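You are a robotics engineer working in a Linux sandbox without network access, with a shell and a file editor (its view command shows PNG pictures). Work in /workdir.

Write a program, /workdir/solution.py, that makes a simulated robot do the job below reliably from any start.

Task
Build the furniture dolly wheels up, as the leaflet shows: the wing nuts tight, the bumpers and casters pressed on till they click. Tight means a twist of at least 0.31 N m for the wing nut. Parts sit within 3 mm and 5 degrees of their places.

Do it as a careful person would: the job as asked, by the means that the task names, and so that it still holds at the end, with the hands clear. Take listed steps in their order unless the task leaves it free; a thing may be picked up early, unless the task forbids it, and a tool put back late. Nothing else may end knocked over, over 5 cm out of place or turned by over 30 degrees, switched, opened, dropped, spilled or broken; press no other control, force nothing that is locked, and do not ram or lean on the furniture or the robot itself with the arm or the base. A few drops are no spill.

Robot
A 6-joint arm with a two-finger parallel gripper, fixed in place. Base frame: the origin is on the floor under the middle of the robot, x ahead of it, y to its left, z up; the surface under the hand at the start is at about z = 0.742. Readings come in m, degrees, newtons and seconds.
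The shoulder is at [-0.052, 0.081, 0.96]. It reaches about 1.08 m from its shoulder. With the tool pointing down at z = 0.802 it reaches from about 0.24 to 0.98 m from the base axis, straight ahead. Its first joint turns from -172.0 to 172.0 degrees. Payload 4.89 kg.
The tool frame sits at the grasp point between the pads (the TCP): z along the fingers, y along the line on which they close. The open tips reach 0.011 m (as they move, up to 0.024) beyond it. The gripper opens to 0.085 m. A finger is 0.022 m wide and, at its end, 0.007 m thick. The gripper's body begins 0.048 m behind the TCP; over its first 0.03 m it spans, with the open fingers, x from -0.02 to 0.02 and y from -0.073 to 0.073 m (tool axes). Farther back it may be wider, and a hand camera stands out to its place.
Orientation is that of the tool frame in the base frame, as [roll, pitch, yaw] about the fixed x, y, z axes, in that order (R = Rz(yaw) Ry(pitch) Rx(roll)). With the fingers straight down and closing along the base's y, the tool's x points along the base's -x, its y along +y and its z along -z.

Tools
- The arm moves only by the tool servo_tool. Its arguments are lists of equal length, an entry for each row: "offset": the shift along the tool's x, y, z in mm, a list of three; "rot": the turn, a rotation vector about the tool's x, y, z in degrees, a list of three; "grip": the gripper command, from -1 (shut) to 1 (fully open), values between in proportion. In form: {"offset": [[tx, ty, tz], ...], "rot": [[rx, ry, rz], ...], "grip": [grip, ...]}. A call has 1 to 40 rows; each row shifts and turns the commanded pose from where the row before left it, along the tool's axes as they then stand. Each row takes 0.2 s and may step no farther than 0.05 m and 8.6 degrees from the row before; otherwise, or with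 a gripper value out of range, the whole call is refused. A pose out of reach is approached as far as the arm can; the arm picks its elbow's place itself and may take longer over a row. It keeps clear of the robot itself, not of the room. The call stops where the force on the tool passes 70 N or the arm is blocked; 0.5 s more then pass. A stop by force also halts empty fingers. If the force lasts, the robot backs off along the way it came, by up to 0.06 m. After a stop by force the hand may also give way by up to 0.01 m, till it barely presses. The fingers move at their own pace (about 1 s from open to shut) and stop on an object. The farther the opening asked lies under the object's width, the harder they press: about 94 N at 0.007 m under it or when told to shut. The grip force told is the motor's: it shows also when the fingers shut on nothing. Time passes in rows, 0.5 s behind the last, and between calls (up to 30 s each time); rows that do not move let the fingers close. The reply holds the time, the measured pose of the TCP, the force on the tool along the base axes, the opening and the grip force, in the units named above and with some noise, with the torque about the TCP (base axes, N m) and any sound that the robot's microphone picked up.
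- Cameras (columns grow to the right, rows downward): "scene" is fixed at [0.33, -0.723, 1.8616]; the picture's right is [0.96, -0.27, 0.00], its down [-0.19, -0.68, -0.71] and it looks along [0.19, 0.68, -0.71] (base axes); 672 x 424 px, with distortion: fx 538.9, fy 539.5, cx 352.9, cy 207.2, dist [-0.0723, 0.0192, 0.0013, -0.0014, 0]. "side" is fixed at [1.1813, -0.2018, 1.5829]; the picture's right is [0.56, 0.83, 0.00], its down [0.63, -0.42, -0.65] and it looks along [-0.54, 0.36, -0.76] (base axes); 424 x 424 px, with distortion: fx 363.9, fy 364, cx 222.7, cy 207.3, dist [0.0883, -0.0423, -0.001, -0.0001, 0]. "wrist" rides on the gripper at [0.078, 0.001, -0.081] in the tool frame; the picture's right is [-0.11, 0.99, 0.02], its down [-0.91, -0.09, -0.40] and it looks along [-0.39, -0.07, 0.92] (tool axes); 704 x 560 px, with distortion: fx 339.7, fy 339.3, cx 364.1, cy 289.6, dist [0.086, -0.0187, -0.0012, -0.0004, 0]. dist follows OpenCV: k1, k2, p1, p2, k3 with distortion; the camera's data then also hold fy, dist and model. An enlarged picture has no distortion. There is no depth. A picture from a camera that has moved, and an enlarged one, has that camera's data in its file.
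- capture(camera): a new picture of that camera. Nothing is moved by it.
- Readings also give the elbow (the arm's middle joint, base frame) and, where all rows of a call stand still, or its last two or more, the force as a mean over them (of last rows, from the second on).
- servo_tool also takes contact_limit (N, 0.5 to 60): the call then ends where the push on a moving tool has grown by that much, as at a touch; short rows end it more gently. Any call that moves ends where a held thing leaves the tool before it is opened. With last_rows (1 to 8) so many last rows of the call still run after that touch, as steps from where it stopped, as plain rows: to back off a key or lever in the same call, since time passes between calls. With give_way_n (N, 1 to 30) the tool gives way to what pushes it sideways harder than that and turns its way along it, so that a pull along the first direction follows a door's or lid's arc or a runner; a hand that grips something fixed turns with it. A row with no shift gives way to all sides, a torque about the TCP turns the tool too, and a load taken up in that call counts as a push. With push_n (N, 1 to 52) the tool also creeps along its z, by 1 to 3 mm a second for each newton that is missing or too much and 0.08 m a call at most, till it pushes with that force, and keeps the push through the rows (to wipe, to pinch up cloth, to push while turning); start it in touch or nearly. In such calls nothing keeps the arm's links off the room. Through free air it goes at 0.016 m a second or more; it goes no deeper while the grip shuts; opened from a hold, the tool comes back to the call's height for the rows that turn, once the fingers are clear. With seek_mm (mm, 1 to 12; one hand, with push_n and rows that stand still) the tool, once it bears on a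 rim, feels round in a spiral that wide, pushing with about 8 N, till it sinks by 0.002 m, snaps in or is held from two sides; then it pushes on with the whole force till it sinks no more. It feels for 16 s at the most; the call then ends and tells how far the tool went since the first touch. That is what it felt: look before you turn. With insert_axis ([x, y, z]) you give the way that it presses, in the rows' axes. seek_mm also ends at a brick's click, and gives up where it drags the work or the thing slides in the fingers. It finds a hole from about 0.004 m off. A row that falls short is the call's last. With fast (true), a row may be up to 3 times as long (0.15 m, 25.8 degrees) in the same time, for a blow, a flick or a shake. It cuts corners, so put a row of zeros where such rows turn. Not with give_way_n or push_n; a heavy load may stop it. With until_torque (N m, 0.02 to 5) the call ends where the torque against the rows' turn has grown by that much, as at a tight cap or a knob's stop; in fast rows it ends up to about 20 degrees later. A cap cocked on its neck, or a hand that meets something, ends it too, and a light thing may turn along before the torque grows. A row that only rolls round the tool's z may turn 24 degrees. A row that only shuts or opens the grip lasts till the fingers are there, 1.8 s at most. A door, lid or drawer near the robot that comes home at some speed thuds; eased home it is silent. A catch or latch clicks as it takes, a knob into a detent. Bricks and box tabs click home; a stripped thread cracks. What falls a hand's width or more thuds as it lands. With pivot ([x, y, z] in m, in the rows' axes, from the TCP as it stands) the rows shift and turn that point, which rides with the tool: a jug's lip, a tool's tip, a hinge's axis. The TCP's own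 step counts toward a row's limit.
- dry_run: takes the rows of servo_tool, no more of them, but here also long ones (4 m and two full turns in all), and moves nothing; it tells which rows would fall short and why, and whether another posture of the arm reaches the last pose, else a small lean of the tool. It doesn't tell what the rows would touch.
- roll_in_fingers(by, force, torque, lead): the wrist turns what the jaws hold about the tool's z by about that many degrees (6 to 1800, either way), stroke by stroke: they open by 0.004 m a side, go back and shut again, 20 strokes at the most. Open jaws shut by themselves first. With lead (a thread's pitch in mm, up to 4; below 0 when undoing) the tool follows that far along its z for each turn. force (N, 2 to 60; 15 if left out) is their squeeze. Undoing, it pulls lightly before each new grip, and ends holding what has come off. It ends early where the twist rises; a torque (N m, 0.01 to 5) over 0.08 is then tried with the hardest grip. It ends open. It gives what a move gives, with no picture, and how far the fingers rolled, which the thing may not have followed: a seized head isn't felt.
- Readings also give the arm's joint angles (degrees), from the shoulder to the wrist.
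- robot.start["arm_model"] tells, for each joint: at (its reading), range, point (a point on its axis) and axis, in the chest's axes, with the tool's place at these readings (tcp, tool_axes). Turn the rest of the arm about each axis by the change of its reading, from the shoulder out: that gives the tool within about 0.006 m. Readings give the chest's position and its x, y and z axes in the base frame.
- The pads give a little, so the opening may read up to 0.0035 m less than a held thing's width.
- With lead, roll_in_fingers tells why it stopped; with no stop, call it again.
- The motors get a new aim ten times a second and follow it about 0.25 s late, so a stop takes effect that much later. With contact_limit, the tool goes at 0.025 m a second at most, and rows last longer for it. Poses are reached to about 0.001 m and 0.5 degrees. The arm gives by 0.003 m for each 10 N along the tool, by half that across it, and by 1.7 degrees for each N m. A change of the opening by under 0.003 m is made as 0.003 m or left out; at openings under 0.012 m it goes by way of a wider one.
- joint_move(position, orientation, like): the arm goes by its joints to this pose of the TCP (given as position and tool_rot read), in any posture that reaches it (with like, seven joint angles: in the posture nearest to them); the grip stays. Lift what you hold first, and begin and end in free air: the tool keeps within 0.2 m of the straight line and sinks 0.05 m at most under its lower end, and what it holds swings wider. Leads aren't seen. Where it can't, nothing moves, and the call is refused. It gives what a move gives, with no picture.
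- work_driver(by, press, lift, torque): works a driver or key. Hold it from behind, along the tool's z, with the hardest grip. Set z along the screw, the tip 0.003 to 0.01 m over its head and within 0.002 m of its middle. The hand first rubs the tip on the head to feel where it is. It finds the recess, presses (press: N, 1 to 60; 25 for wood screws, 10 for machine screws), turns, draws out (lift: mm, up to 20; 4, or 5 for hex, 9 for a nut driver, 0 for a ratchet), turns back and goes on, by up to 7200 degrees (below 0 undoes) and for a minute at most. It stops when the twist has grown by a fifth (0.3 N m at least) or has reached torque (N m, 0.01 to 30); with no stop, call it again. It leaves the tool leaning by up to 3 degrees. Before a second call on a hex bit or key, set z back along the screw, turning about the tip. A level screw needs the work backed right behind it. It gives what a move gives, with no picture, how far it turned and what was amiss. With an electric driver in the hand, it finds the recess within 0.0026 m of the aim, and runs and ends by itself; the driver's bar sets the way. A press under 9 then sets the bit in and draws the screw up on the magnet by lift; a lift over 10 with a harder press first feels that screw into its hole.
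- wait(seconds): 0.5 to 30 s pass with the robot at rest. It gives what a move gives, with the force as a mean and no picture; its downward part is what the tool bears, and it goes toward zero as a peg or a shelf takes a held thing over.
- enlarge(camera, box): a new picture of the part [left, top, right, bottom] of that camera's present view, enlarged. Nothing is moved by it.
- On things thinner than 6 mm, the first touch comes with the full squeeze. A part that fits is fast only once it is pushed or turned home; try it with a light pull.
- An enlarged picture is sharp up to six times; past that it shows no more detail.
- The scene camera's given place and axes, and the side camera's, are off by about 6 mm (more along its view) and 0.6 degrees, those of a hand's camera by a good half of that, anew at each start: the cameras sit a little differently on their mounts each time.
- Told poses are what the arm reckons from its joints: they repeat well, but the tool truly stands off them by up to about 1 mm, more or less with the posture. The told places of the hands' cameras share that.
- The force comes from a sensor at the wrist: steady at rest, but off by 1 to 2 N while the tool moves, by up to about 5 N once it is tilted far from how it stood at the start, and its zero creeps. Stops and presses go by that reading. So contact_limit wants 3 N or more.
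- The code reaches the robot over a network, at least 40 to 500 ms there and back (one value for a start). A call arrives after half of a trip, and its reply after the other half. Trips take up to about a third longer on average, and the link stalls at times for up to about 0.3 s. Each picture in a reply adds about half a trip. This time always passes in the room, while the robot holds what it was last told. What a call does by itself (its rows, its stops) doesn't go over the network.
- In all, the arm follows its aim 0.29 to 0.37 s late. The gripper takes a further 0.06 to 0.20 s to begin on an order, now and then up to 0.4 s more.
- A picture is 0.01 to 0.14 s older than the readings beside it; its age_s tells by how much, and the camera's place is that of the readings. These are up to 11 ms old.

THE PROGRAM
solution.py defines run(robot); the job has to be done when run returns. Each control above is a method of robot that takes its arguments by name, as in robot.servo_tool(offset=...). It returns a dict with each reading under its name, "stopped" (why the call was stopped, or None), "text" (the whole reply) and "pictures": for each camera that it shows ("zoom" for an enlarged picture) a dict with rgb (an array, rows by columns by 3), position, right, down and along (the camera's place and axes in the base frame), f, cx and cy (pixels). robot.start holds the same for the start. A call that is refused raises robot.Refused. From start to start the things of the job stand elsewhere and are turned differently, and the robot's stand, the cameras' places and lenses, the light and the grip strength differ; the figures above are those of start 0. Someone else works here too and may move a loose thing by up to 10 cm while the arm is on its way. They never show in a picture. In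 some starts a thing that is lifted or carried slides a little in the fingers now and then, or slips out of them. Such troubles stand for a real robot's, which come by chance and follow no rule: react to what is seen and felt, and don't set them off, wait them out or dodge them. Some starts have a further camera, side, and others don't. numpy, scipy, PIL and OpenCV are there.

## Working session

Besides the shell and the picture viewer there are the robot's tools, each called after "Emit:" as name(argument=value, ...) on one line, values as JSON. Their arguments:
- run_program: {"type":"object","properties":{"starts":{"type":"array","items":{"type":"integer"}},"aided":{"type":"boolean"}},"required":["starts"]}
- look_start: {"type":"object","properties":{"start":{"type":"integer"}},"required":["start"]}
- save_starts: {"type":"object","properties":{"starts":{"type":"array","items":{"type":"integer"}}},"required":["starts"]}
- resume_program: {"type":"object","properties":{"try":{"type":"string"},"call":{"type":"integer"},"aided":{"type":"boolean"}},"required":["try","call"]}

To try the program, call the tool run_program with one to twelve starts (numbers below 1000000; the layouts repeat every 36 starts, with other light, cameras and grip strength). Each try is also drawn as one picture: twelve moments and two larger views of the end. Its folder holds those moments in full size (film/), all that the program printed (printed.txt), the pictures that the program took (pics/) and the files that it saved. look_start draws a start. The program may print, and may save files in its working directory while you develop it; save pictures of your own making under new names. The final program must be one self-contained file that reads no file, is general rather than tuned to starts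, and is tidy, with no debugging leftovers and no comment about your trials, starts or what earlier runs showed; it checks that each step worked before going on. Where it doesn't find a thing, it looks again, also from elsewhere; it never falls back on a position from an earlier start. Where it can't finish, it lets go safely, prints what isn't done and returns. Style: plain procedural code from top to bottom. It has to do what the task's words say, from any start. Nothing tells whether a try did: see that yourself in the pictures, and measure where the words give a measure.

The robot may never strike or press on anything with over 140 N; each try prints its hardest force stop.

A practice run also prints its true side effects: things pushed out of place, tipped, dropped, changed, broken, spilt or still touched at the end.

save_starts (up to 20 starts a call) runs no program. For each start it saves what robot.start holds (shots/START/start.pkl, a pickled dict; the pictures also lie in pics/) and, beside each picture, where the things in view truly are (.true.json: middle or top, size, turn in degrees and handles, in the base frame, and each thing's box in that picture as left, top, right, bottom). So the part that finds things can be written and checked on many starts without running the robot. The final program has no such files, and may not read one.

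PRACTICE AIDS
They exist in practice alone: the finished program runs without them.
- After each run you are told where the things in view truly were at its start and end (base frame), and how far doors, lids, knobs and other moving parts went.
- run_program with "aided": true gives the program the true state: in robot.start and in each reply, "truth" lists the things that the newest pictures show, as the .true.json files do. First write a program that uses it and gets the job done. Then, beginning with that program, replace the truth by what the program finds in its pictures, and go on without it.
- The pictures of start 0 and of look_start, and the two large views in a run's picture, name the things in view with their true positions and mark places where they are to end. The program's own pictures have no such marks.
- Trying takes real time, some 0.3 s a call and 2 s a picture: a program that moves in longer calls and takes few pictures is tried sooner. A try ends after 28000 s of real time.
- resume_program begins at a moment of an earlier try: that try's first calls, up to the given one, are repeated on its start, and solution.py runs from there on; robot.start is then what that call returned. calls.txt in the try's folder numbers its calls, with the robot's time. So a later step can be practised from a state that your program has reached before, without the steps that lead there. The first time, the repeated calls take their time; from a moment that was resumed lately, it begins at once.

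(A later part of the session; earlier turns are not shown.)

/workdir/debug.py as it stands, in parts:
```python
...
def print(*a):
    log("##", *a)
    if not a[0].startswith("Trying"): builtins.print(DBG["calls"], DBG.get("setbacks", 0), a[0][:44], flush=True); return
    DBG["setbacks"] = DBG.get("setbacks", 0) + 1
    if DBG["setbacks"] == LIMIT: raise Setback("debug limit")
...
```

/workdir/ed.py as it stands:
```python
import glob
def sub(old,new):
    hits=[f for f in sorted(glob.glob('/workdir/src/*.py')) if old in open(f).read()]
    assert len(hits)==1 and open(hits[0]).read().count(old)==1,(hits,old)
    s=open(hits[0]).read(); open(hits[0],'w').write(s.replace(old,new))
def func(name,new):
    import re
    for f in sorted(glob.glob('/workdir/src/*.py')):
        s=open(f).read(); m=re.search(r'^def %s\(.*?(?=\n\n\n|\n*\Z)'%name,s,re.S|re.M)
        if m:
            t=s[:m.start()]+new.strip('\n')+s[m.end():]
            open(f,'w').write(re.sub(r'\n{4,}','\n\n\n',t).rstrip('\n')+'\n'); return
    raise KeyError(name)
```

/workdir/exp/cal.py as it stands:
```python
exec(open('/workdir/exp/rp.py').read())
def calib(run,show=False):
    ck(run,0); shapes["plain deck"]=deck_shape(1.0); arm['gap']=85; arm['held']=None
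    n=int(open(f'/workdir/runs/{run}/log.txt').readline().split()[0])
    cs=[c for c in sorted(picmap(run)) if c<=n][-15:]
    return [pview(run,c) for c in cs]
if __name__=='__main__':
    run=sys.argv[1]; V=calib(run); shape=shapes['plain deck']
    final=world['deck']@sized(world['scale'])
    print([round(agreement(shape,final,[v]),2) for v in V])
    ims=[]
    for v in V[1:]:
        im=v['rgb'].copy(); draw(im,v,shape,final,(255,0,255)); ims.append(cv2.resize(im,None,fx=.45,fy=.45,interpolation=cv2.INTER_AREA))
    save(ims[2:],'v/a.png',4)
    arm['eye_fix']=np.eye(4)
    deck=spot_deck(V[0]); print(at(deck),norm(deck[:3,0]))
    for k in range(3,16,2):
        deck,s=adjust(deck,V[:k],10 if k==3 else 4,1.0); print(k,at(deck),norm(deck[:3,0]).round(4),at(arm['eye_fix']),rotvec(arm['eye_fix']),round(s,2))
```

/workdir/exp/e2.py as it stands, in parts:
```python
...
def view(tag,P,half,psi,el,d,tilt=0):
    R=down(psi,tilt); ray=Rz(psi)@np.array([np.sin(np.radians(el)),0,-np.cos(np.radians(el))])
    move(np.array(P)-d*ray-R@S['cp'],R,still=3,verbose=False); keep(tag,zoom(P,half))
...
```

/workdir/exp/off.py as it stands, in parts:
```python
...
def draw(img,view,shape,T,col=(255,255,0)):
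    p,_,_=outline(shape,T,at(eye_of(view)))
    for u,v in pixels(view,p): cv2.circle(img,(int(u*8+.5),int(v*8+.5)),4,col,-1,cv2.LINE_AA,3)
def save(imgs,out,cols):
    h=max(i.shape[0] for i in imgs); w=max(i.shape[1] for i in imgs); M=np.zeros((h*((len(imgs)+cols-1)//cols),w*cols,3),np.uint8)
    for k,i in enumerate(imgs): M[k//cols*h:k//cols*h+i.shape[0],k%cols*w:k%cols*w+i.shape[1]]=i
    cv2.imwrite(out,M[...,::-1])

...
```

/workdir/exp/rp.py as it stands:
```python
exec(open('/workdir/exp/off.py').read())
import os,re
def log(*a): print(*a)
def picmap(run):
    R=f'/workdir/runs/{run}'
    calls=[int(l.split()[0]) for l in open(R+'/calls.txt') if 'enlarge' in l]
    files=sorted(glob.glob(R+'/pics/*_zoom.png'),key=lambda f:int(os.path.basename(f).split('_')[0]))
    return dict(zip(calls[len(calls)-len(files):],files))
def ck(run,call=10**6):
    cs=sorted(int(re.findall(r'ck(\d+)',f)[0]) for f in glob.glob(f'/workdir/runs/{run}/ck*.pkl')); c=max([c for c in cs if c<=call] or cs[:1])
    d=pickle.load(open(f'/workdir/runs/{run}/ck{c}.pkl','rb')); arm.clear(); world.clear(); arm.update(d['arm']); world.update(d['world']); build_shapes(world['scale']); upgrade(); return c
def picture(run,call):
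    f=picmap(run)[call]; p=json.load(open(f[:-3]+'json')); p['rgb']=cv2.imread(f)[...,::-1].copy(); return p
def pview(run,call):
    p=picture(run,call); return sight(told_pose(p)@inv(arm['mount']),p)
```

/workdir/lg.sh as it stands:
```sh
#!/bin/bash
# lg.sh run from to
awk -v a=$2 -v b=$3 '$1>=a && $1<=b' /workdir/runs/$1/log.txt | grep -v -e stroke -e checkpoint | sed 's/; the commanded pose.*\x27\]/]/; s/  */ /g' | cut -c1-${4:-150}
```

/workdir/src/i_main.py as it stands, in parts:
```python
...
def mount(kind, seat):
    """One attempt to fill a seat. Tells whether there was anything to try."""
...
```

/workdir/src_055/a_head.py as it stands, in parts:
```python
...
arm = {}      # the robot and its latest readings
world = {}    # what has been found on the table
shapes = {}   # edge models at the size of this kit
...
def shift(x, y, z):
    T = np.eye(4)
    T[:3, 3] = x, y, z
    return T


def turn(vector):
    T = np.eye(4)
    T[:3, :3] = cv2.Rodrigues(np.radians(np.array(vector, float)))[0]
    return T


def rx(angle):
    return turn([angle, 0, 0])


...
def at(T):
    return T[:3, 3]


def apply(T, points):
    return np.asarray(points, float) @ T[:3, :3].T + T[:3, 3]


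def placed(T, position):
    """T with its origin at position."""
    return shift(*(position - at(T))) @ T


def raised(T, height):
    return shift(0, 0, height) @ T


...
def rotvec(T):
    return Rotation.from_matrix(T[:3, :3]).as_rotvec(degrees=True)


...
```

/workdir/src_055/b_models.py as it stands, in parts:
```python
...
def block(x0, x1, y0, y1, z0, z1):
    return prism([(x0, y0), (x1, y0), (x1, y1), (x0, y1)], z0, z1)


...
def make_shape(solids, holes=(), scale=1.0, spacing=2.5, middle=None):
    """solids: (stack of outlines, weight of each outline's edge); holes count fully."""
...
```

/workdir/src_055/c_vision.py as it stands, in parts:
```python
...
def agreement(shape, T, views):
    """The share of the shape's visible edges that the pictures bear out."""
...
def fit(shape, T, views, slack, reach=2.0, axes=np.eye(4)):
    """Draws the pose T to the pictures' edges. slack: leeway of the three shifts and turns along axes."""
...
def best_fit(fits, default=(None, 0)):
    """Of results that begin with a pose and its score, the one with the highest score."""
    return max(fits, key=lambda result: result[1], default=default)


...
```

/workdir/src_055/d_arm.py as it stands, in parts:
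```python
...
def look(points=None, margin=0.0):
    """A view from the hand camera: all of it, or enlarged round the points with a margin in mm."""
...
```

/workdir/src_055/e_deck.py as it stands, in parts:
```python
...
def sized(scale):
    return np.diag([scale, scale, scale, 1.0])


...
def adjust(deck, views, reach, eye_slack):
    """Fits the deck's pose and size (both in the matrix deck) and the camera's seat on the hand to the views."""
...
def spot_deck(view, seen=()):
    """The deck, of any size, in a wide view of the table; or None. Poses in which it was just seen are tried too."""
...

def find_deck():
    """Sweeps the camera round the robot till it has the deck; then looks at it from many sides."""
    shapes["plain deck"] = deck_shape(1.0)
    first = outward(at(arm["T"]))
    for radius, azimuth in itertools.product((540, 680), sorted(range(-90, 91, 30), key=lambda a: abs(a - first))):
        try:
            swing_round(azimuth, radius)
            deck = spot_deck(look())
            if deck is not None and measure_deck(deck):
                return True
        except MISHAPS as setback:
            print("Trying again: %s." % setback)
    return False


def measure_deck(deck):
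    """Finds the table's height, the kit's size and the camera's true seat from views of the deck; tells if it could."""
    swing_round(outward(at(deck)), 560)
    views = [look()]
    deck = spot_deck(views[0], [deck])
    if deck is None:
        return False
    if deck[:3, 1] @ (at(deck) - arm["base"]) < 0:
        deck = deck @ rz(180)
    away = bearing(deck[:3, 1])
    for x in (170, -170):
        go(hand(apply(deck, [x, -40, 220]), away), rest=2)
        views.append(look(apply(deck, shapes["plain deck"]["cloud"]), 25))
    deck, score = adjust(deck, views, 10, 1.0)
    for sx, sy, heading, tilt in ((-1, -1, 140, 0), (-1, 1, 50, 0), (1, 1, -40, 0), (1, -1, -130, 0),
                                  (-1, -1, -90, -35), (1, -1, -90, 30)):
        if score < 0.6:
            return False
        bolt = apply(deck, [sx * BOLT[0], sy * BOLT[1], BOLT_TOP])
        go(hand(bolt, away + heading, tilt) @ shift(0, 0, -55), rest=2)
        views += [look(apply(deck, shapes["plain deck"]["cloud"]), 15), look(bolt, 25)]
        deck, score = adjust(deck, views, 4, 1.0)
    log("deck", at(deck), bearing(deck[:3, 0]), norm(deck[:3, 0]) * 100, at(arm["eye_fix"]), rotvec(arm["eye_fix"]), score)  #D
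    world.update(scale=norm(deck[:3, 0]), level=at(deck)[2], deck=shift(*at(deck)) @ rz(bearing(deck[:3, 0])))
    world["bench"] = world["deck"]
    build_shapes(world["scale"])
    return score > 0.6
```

View /workdir/v/a.png

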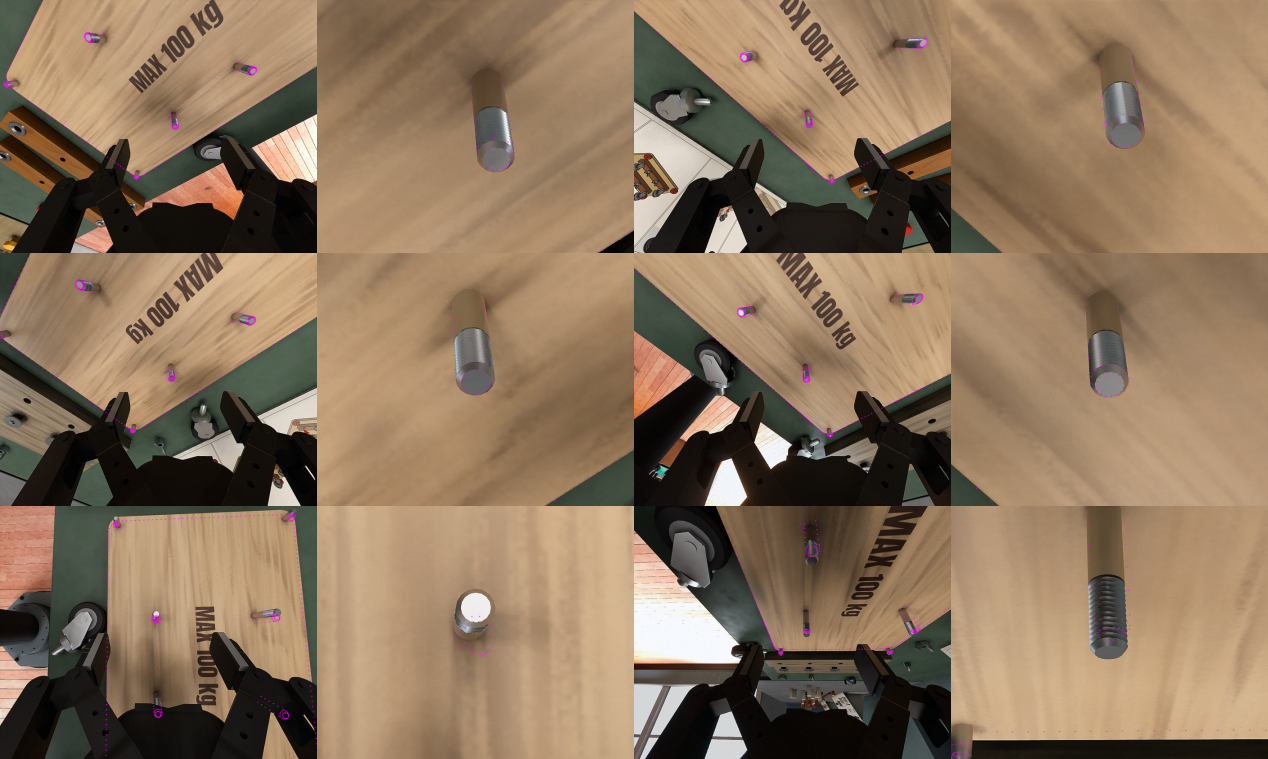

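```bash
cd /workdir && grep -A3 "^def eye_of" src/c_vision.py; cat > /tmp/e.py <<'E'
from ed import *
sub('''def find_deck():''','''def true_height(deck, views):
    """Upright views look the same with deck and camera both higher or lower; these leaning ones tell the height."""
    seat = arm["eye_fix"]

    def lifted(rise):
        arm["eye_fix"] = inv(arm["mount"]) @ shift(0, 0, -rise) @ arm["mount"] @ seat
        return raised(deck, rise)

    return lifted(max(np.arange(-22, 22, 0.5), key=lambda rise: agreement(shapes["plain deck"], lifted(rise), views)))


def find_deck():''')
sub('''        views += [look(apply(deck, shapes["plain deck"]["cloud"]), 15), look(bolt, 25)]
''','''        views += [look(apply(deck, shapes["plain deck"]["cloud"]), 15), look(bolt, 25)]
        if tilt:
            deck = true_height(deck, [view for view in views if view["tool"][2, 2] > -0.95])
''')
E
PYTHONPATH=. python3 /tmp/e.py; cat > exp/cal2.py <<'E'
import sys; __name__='x'
exec(open('/workdir/exp/cal.py').read())
run=sys.argv[1]; V=calib(run); final=world['deck']; lev=world['level']; ef=arm['eye_fix'].copy(); mount=arm['mount'].copy()
rng=np.random.default_rng(int(run.split('start')[1])); out=[]
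for trial in range(3):
    E=np.eye(4) if trial==0 else ef@shift(*rng.normal(0,3.5,2),(12,-12)[trial-1])@turn(rng.normal(0,0.35,3))
    arm['mount']=mount@E
    for v in V: v['told']=v['tool']@arm['mount']
    arm['eye_fix']=np.eye(4); deck=spot_deck(V[0],[final@sized(world['scale'])])
    if deck is None: out.append(None); continue
    for k in range(3,16,2):
        if k>11: deck=true_height(deck,V[11:k])
        deck,s=adjust(deck,V[:k],10 if k==3 else 4,1.0)
        if s<0.6: break
    out.append((round(float(deck[2,3]-lev),1),round(float(s),2))+((k,) if k<15 else ()))
print(run[:3]+':'+run[9:],*out)
E
nproc; time (for f in runs/05[2-9]*/log.txt runs/047*/log.txt runs/044*{48,49,50,51,52}/log.txt; do head -1 $f | grep -q " deck \[[-0-9. ]*\] -\?[0-9]" && echo $(basename $(dirname $f)); done | OMP_NUM_THREADS=1 timeout 560 xargs -P 4 -n1 python3 exp/cal2.py 2>&1 | tr -d ',' | tail -40)
```

```text
def eye_of(view):
    return view["told"] @ arm["eye_fix"]


2
052:145 (0.0 0.91) (-0.0 0.91) (11.4 0.6 11)
052:122 (0.0 0.86) (-0.1 0.86) (0.0 0.86)
052:109 (-0.0 0.91) (-0.0 0.92) (0.0 0.91)
052:157 (0.0 0.88) (-0.1 0.88) (0.0 0.88)
052:162 (0.0 0.89) (-0.0 0.89) (0.0 0.89)
052:252 (0.0 0.88) (-0.1 0.88) (0.1 0.88)
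052:191 (-0.0 0.89) (-0.0 0.89) (0.0 0.89)
052:267 (0.0 0.9) (-0.0 0.9) (0.0 0.9)
059:103 (9.6 0.91) (7.0 0.49 3) (-2.7 0.56)
056:31 (-0.0 0.92) (-0.0 0.92) (0.1 0.92)
056:33 (-0.0 0.9) (-0.0 0.9) (0.0 0.9)
059:105 (-0.0 0.93) (-12.7 0.58 13) (0.0 0.93)
059:63 (0.0 0.9) (-7.1 0.57 11) (5.1 0.55 5)
059:59 (0.0 0.89) (-0.0 0.89) (0.0 0.89)
059:65 (0.0 0.89) (-0.0 0.89) (0.1 0.89)
059:64 (-0.0 0.91) (-0.0 0.91) (0.0 0.91)
059:66 (0.0 0.92) (-0.0 0.92) (0.0 0.92)
059:67 (-0.0 0.92) (-8.4 0.59 13) (0.0 0.92)
059:68 (0.0 0.91) (-0.0 0.91) (0.0 0.91)
059:69 (0.0 0.9) (-0.0 0.9) (0.0 0.9)
059:70 (-0.0 0.92) (-0.0 0.92) (0.1 0.92)
059:71 (-0.0 0.93) (-0.0 0.93) (0.1 0.93)
044:48 (-0.0 0.92) (-0.1 0.92) (0.1 0.92)
047:47 (-0.0 0.84) (-0.1 0.84) (0.0 0.84)
044:49 (-0.0 0.91) (-0.0 0.91) (0.0 0.91)
044:50 (0.0 0.89) (-0.0 0.89) (0.1 0.89)
044:51 (-0.0 0.9) (-0.0 0.9) (0.1 0.9)
044:52 (-0.0 0.91) (-0.0 0.91) (0.0 0.91)
real	4m29.660s
user	8m41.134s
sys	0m7.593s
```

```bash
cd /workdir && ./lg.sh 059_start66 1048 1060 170; python3 - <<'E'
exec(open('/workdir/exp/rp.py').read())
run='059_start66'; ck(run,1048); arm['gap']=85
M=picmap(run); ims=[]
for c in [c for c in sorted(M) if 1049<=c<=1060 or c in (28,30)]:
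    v=pview(run,c); im=v['rgb'].copy(); draw(im,v,shapes['leaflet'],world['leaflet'],(255,0,255)); ims.append(cv2.resize(im,None,fx=.6,fy=.6,interpolation=cv2.INTER_AREA))
im=cv2.imread(sorted(glob.glob('runs/059_start66/film/*'))[-1])[...,::-1]; ims.append(cv2.resize(im,(422,266)))
save(ims,'v/a.png',3)
E
```

```text
1048 2174s on seat caster [-0.1 0.1 1. ] [-0.1 -0.1 0.4] 0.83
1048 2174s plan caster [228. 295. 17.] None True
1048 2174s plan caster [228. 295. 17.] [39.4 -6.9 0. ] False
1050 2182s confirm caster [-0.5 0.9 -0.1] [-0.2 -0.5 -0.7] 0.93
1055 2196s dragged [38.8 -6.9 -3.9] [39.4 -6.9 0. ] [-1.1 -0.7 0.8]
1060 2203s found caster [228.1 295.7 16.5] -0.02 0.9
1060 2203s plan caster [228. 296. 16.] None True
1060 2203s plan caster [228. 296. 16.] [39.4 -6.9 0. ] False
```

View /workdir/v/a.png

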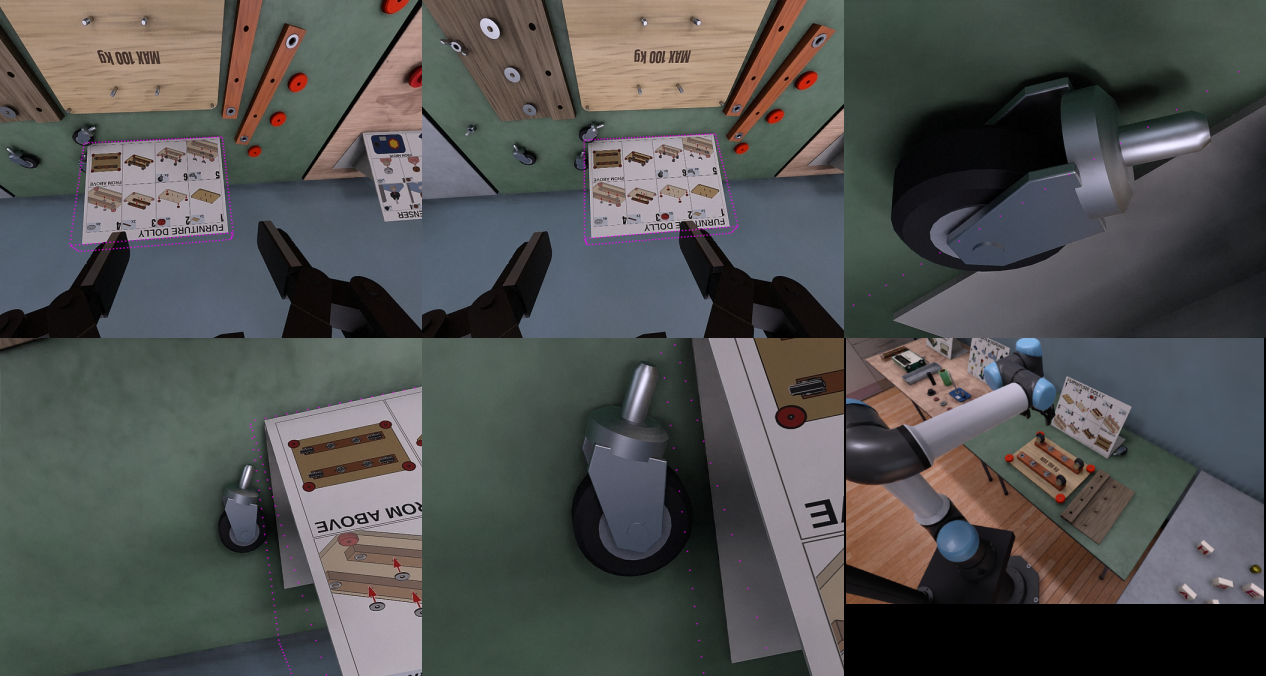

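```bash
cd /workdir && cat > exp/cal3.py <<'E'
import sys; __name__='x'
exec(open('/workdir/exp/cal.py').read())
run=sys.argv[1]; V=calib(run); final=world['deck']; mount=arm['mount'].copy()
if run=='059_start103':
    d,_=adjust(true_height(final@sized(world['scale']),V[11:]),V,4,1.0); final=placed(final,at(d))
lev=final[2,3]; ef=arm['eye_fix'].copy()
rng=np.random.default_rng(int(run.split('start')[1])); out=[]
for trial in range(4):
    E=ef@shift(*rng.normal(0,3.5,2),(12,-12,15,-15)[trial])@turn(rng.normal(0,0.35,3))
    arm['mount']=mount@E
    for v in V: v['told']=v['tool']@arm['mount']
    arm['eye_fix']=np.eye(4); deck=spot_deck(V[0],[final@sized(world['scale'])])
    if deck is None: out.append(None); continue
    least=1
    for k in range(3,16,2):
        if k>11: deck=true_height(deck,V[11:k])
        deck,s=adjust(deck,V[:k],10 if k==3 else 4,1.0)
        if min(agreement(shapes['plain deck'],deck,[v]) for v in V[:k][-2:])<0.6 or s<0.75:
            seat=arm['eye_fix']; d2,s2=adjust(adjust(deck,V[:k],20,1.0)[0],V[:k],8,1.0)
            if s2>s: deck,s=d2,s2
            else: arm['eye_fix']=seat
        least=min(least,s)
    out.append((round(float(deck[2,3]-lev),1),round(float(s),2),round(float(least),2)))
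print(run[:3]+':'+run[9:],*out)
E
time (echo 052_start145 059_start103 059_start105 059_start63 059_start67 047_start47 052_start122 059_start59 | OMP_NUM_THREADS=1 timeout 560 xargs -P 2 -n1 python3 exp/cal3.py 2>&1 | tr -d ',' | tail -40)
```

```text
052:145 (-0.0 0.91 0.9) (0.0 0.91 0.9) (-0.0 0.91 0.9) (0.0 0.91 0.9)
059:103 (0.0 0.91 0.89) (0.1 0.91 0.9) (-0.0 0.91 0.89) (0.1 0.91 0.9)
059:105 (-0.1 0.93 0.89) (0.0 0.93 0.91) (-0.1 0.93 0.89) (0.0 0.93 0.79)
059:63 (-0.0 0.9 0.73) (0.0 0.9 0.89) (-0.0 0.9 0.79) (0.1 0.9 0.89)
059:67 (-0.0 0.92 0.9) (0.0 0.92 0.9) (-0.0 0.92 0.9) (0.0 0.92 0.9)
047:47 (-0.1 0.84 0.8) (0.0 0.84 0.81) (-0.1 0.84 0.8) (0.1 0.84 0.76)
052:122 (-0.0 0.85 0.81) (0.0 0.86 0.81) (-0.1 0.86 0.81) (0.0 0.86 0.81)
059:59 (-0.0 0.89 0.86) (0.0 0.89 0.86) (-0.0 0.89 0.86) (0.1 0.89 0.86)
real	1m41.880s
user	3m14.674s
sys	0m2.111s
```

```bash
cd /workdir && sed -n '/^def fit(/,/^def /p' src/c_vision.py; cat > exp/leaf.py <<'E'
exec(open('/workdir/exp/rp.py').read())
np.set_printoptions(precision=1,suppress=True)
for f in sorted(glob.glob('/workdir/runs/05[29]_*/log.txt')+glob.glob('/workdir/runs/047_*/log.txt')):
    run=f.split('/')[3]; ck(run,0); arm['gap']=85; arm['held']=None
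    if run=='059_start103': continue
    n=int([l for l in open(f) if ' leaflet ' in l][0].split()[0]); V=[pview(run,c) for c in (n-2,n)]
    res=[]
    for hw in (202,205,207.5,210,213):
        board=make_shape([(block(-hw,hw,0,1,0,hw*1.414),1)],spacing=8)
        T,s=best_fit(fit(board,world['leaflet']@rx(-lean),V,(8,8,2,3,0.1,3),12,axes=world['leaflet']) for lean in (25,29,33))
        res.append((s,hw,T))
    s,hw,T=max(res,key=lambda r:r[0]); D=inv(world['leaflet'])@T
    print(run[9:],[round(float(r[0]),2) for r in res],hw,at(D),rotvec(D),at(inv(world['deck'])@T))
E
time python3 exp/leaf.py
```

```text
def fit(shape, T, views, slack, reach=2.0, axes=np.eye(4)):
    """Draws the pose T to the pictures' edges. slack: leeway of the three shifts and turns along axes."""
    slack, so_far, R = np.maximum(np.array(slack, float), 1e-3), np.zeros(6), axes[:3, :3]
    for span in np.geomspace(reach, min(reach, 0.5 + shape["radius"] / 200), 5):
        found = [find_edges(shape, T, view, span) for view in views]
        points, across, ways, weight, clearness = (np.concatenate(column) for column in zip(*found))
        pivot = apply(T, shape["middle"])
        A = np.c_[across @ R, np.radians(np.cross(points - pivot, across)) @ R]
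        step = robust_step(A, ways, weight * clearness, 0.5 * span, slack, so_far)
        so_far += step
        T = shift(*R @ step[:3]) @ turned(T, R @ step[3:], pivot)
    return T, agreement(shape, T, views)


def best_fit(fits, default=(None, 0)):
47 [0.8, 0.77, 0.75, 0.73, 0.8] 213 [-8.2 -7.6  2. ] [-29.7  -0.1   0.3] [-105.9  273.3    2. ]
109 [0.72, 0.75, 0.72, 0.69, 0.62] 205 [-4.5 -8.3  5. ] [-30.    0.2  -1. ] [-45.2 176.5   5. ]
122 [0.7, 0.68, 0.7, 0.66, 0.63] 202 [-1.3 -7.4  6.4] [-30.2  -0.3   1.4] [ 20.5 252.6   6.4]
145 [0.67, 0.68, 0.69, 0.68, 0.63] 207.5 [-7.1 -9.3  8. ] [-30.2   0.3  -0.9] [-47.7 175.4   8. ]
157 [0.8, 0.73, 0.73, 0.7, 0.54] 202 [ 2.1 -4.3  7.2] [-31.4  -0.   -0. ] [-60.5 270.4   7.2]
162 [0.56, 0.64, 0.67, 0.63, 0.7] 213 [-1.2 -1.8  5.9] [-30.5  -0.1   0.4] [-42.3 268.2   5.9]
191 [0.7, 0.54, 0.55, 0.76, 0.79] 213 [-3.9  0.5  6.8] [-29.9   0.5  -1.4] [-107.8  270.8    6.8]
252 [0.57, 0.55, 0.64, 0.64, 0.72] 213 [ 0.7 -1.7  6.2] [-30.    0.1  -0.1] [ 43.5 273.2   6.2]
267 [0.61, 0.56, 0.58, 0.67, 0.78] 213 [-4.1  1.8  3.2] [-28.4   0.6  -2.5] [ 32.5 272.7   3.2]
105 [0.66, 0.76, 0.76, 0.81, 0.79] 210 [ 3.3 -1.6  1.5] [-28.5  -0.3   1.3] [-10.1 262.7   1.5]
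59 [0.78, 0.78, 0.52, 0.49, 0.5] 202 [ 4.9 -2.1 -3.1] [-30.   -0.1   0.5] [-15.4 192.3  -3.1]
63 [0.63, 0.68, 0.7, 0.89, 0.76] 210 [  2.5 -12.9  12.3] [-31.8  -0.    0.1] [ 10.  177.   12.3]
64 [0.81, 0.76, 0.81, 0.77, 0.78] 202 [ 1.8 -7.   6.3] [-30.1  -0.3   1.3] [-46.2 248.    6.3]
65 [0.71, 0.73, 0.72, 0.74, 0.7] 210 [ 2.2 -2.8  3.5] [-29.7  -0.3   1.4] [ 10.2 267.2   3.5]
66 [0.72, 0.77, 0.84, 0.76, 0.77] 207.5 [ 0.1 -5.3  9.9] [-31.6  -0.2   0.8] [ -5.9 234.7   9.9]
67 [0.64, 0.72, 0.78, 0.73, 0.84] 213 [ -0.6 -13.8  12.1] [-32.2  -0.1   0.3] [ -6.6 236.2  12.1]
68 [0.74, 0.71, 0.74, 0.8, 0.77] 210 [ 1.7 -3.1  6.8] [-30.3  -0.    0.4] [-192.6  202.5    6.8]
69 [0.67, 0.75, 0.74, 0.77, 0.8] 213 [-0.1 -4.4  6.3] [-30.8  -0.3   1. ] [-14.  260.7   6.3]
70 [0.71, 0.81, 0.78, 0.79, 0.77] 205 [-3.9 -8.   8.6] [-31.6   0.2  -1.1] [-72.4 206.7   8.6]
71 [0.73, 0.78, 0.81, 0.76, 0.76] 207.5 [-0.2  4.9 -3.5] [-31.5  -0.1   0.4] [-27.2 299.9  -3.5]
real	0m12.711s
user	0m12.609s
sys	0m0.187s
```

```bash
cd /workdir && ls && wc -l src/* && cat mk.sh && cat src/e_deck.py
```

```text
debug.py
ed.py
exp
final_1.py
final_2.py
lg.sh
lint.py
mk.sh
mont.py
pics
pm.py
runs
sb.sh
shots
solution.py
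src
src_021
src_043
src_055
start0
tr.sh
v
   102 src/a_head.py
   173 src/b_models.py
   211 src/c_vision.py
   173 src/d_arm.py
   111 src/e_deck.py
   369 src/f_survey.py
   312 src/g_plan.py
   428 src/h_work.py
   146 src/i_main.py
  2025 total
#!/bin/bash
# mk.sh [checkpoint] : debug build;  mk.sh final : final build
cd /workdir
python3 - "$1" <<'P'
import sys,glob
parts=[open(f).read().strip('\n') for f in sorted(glob.glob('src/[a-z]_*.py'))]
s='\n\n\n'.join(parts)+'\n'
if sys.argv[1]=='final': s=''.join(l for l in s.splitlines(True) if not l.rstrip().endswith('#D'))
else:
    s+=open('debug.py').read()
    if sys.argv[1]: s=s.replace('\nRESUME = None',"\nRESUME = '/workdir/%s'"%sys.argv[1])
open('solution.py','w').write(s)
P
python3 lint.py solution.py; wc -l solution.py

# ---------------------------------------------------------------- finding the deck, truing the camera

def sized(scale):
    return np.diag([scale, scale, scale, 1.0])


def outward(point):
    """The bearing of a point from the arm's first joint."""
    return bearing(point - arm["base"])


def lookout(azimuth, radius=620.0, height=260.0):
    """A tool pose high over the table, from which the camera looks down on it."""
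    return hand(apply(shift(*arm["base"]) @ rz(azimuth), [radius, 0, height]), azimuth)


def swing_round(azimuth, radius):
    """Rises, and goes to a lookout on an arc round the robot."""
    here = outward(at(arm["T"]))
    stops = [lookout(stop, radius) for stop in np.linspace(here, azimuth, int(abs(azimuth - here) / 40) + 2)[1:]]
    go(raised(arm["aim"], stops[0][2, 3] - arm["aim"][2, 3]), *stops, rest=2)


def adjust(deck, views, reach, eye_slack):
    """Fits the deck's pose and size (both in the matrix deck) and the camera's seat on the hand to the views."""
    shape = shapes["plain deck"]
    slack = np.r_[30, 30, 8, 0.05, 0.05, 10, 0.05, np.full(3, 4 * eye_slack), np.full(3, 0.5 * eye_slack)]
    so_far = np.r_[np.zeros(7), at(arm["eye_fix"]), rotvec(arm["eye_fix"])]
    for span in np.geomspace(reach, 1.0, 7):
        rows = []
        for view in views:
            points, across, ways, weight, clearness = find_edges(shape, deck, view, span)
            eye, spokes = eye_of(view), points - at(deck)
            rows.append(np.c_[across, np.radians(np.cross(spokes, across)), (spokes * across).sum(1),
                              -across @ eye[:3, :3], -np.radians(np.cross(points - at(eye), across)) @ eye[:3, :3],
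                              ways, weight * clearness])
        rows = np.vstack(rows)
        step = robust_step(rows[:, :13], rows[:, 13], rows[:, 14], 0.5 * span, slack, so_far)
        so_far += step
        deck = shift(*step[:3]) @ turned(deck, step[3:6], at(deck)) @ sized(1 + step[6])
        arm["eye_fix"] = arm["eye_fix"] @ shift(*step[7:10]) @ turn(step[10:])
    return deck, agreement(shape, deck, views)


def spot_deck(view, seen=()):
    """The deck, of any size, in a wide view of the table; or None. Poses in which it was just seen are tried too."""
    arm["dazzled"] = bool((view["rgb"].min(2) > WHITE).mean() > 0.2)
    eye = eye_of(view)
    below = shift(*at(eye)[:2] + 0.5 * eye[:2, 2] * (at(eye)[2] - TABLE_ABOUT), TABLE_ABOUT)
    guesses = [below @ rz(yaw) @ sized(scale) for yaw in range(0, 180, 3) for scale in np.geomspace(0.86, 1.15, 9)]
    starts = search(shapes["plain deck"], guesses, view, 350, 4) + list(seen)
    deck, score = best_fit(adjust(T, [view], 14, 1e-4) for T in starts)
    return deck if score > 0.55 else None


def true_height(deck, views):
    """Upright views look the same with deck and camera both higher or lower; these leaning ones tell the height."""
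    seat = arm["eye_fix"]

    def lifted(rise):
        arm["eye_fix"] = inv(arm["mount"]) @ shift(0, 0, -rise) @ arm["mount"] @ seat
        return raised(deck, rise)

    return lifted(max(np.arange(-22, 22, 0.5), key=lambda rise: agreement(shapes["plain deck"], lifted(rise), views)))


def find_deck():
    """Sweeps the camera round the robot till it has the deck; then looks at it from many sides."""
    shapes["plain deck"] = deck_shape(1.0)
    first = outward(at(arm["T"]))
    for radius, azimuth in itertools.product((540, 680), sorted(range(-90, 91, 30), key=lambda a: abs(a - first))):
        try:
            swing_round(azimuth, radius)
            deck = spot_deck(look())
            if deck is not None and measure_deck(deck):
                return True
        except MISHAPS as setback:
            print("Trying again: %s." % setback)
    return False


def measure_deck(deck):
    """Finds the table's height, the kit's size and the camera's true seat from views of the deck; tells if it could."""
    swing_round(outward(at(deck)), 560)
    views = [look()]
    deck = spot_deck(views[0], [deck])
    if deck is None:
        return False
    if deck[:3, 1] @ (at(deck) - arm["base"]) < 0:
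        deck = deck @ rz(180)
    away = bearing(deck[:3, 1])
    for x in (170, -170):
        go(hand(apply(deck, [x, -40, 220]), away), rest=2)
        views.append(look(apply(deck, shapes["plain deck"]["cloud"]), 25))
    deck, score = adjust(deck, views, 10, 1.0)
    for sx, sy, heading, tilt in ((-1, -1, 140, 0), (-1, 1, 50, 0), (1, 1, -40, 0), (1, -1, -130, 0),
                                  (-1, -1, -90, -35), (1, -1, -90, 30)):
        if score < 0.6:
            return False
        bolt = apply(deck, [sx * BOLT[0], sy * BOLT[1], BOLT_TOP])
        go(hand(bolt, away + heading, tilt) @ shift(0, 0, -55), rest=2)
        views += [look(apply(deck, shapes["plain deck"]["cloud"]), 15), look(bolt, 25)]
        if tilt:
            deck = true_height(deck, [view for view in views if view["tool"][2, 2] > -0.95])
        deck, score = adjust(deck, views, 4, 1.0)
    log("deck", at(deck), bearing(deck[:3, 0]), norm(deck[:3, 0]) * 100, at(arm["eye_fix"]), rotvec(arm["eye_fix"]), score)  #D
    world.update(scale=norm(deck[:3, 0]), level=at(deck)[2], deck=shift(*at(deck)) @ rz(bearing(deck[:3, 0])))
    world["bench"] = world["deck"]
    build_shapes(world["scale"])
    return score > 0.6
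```

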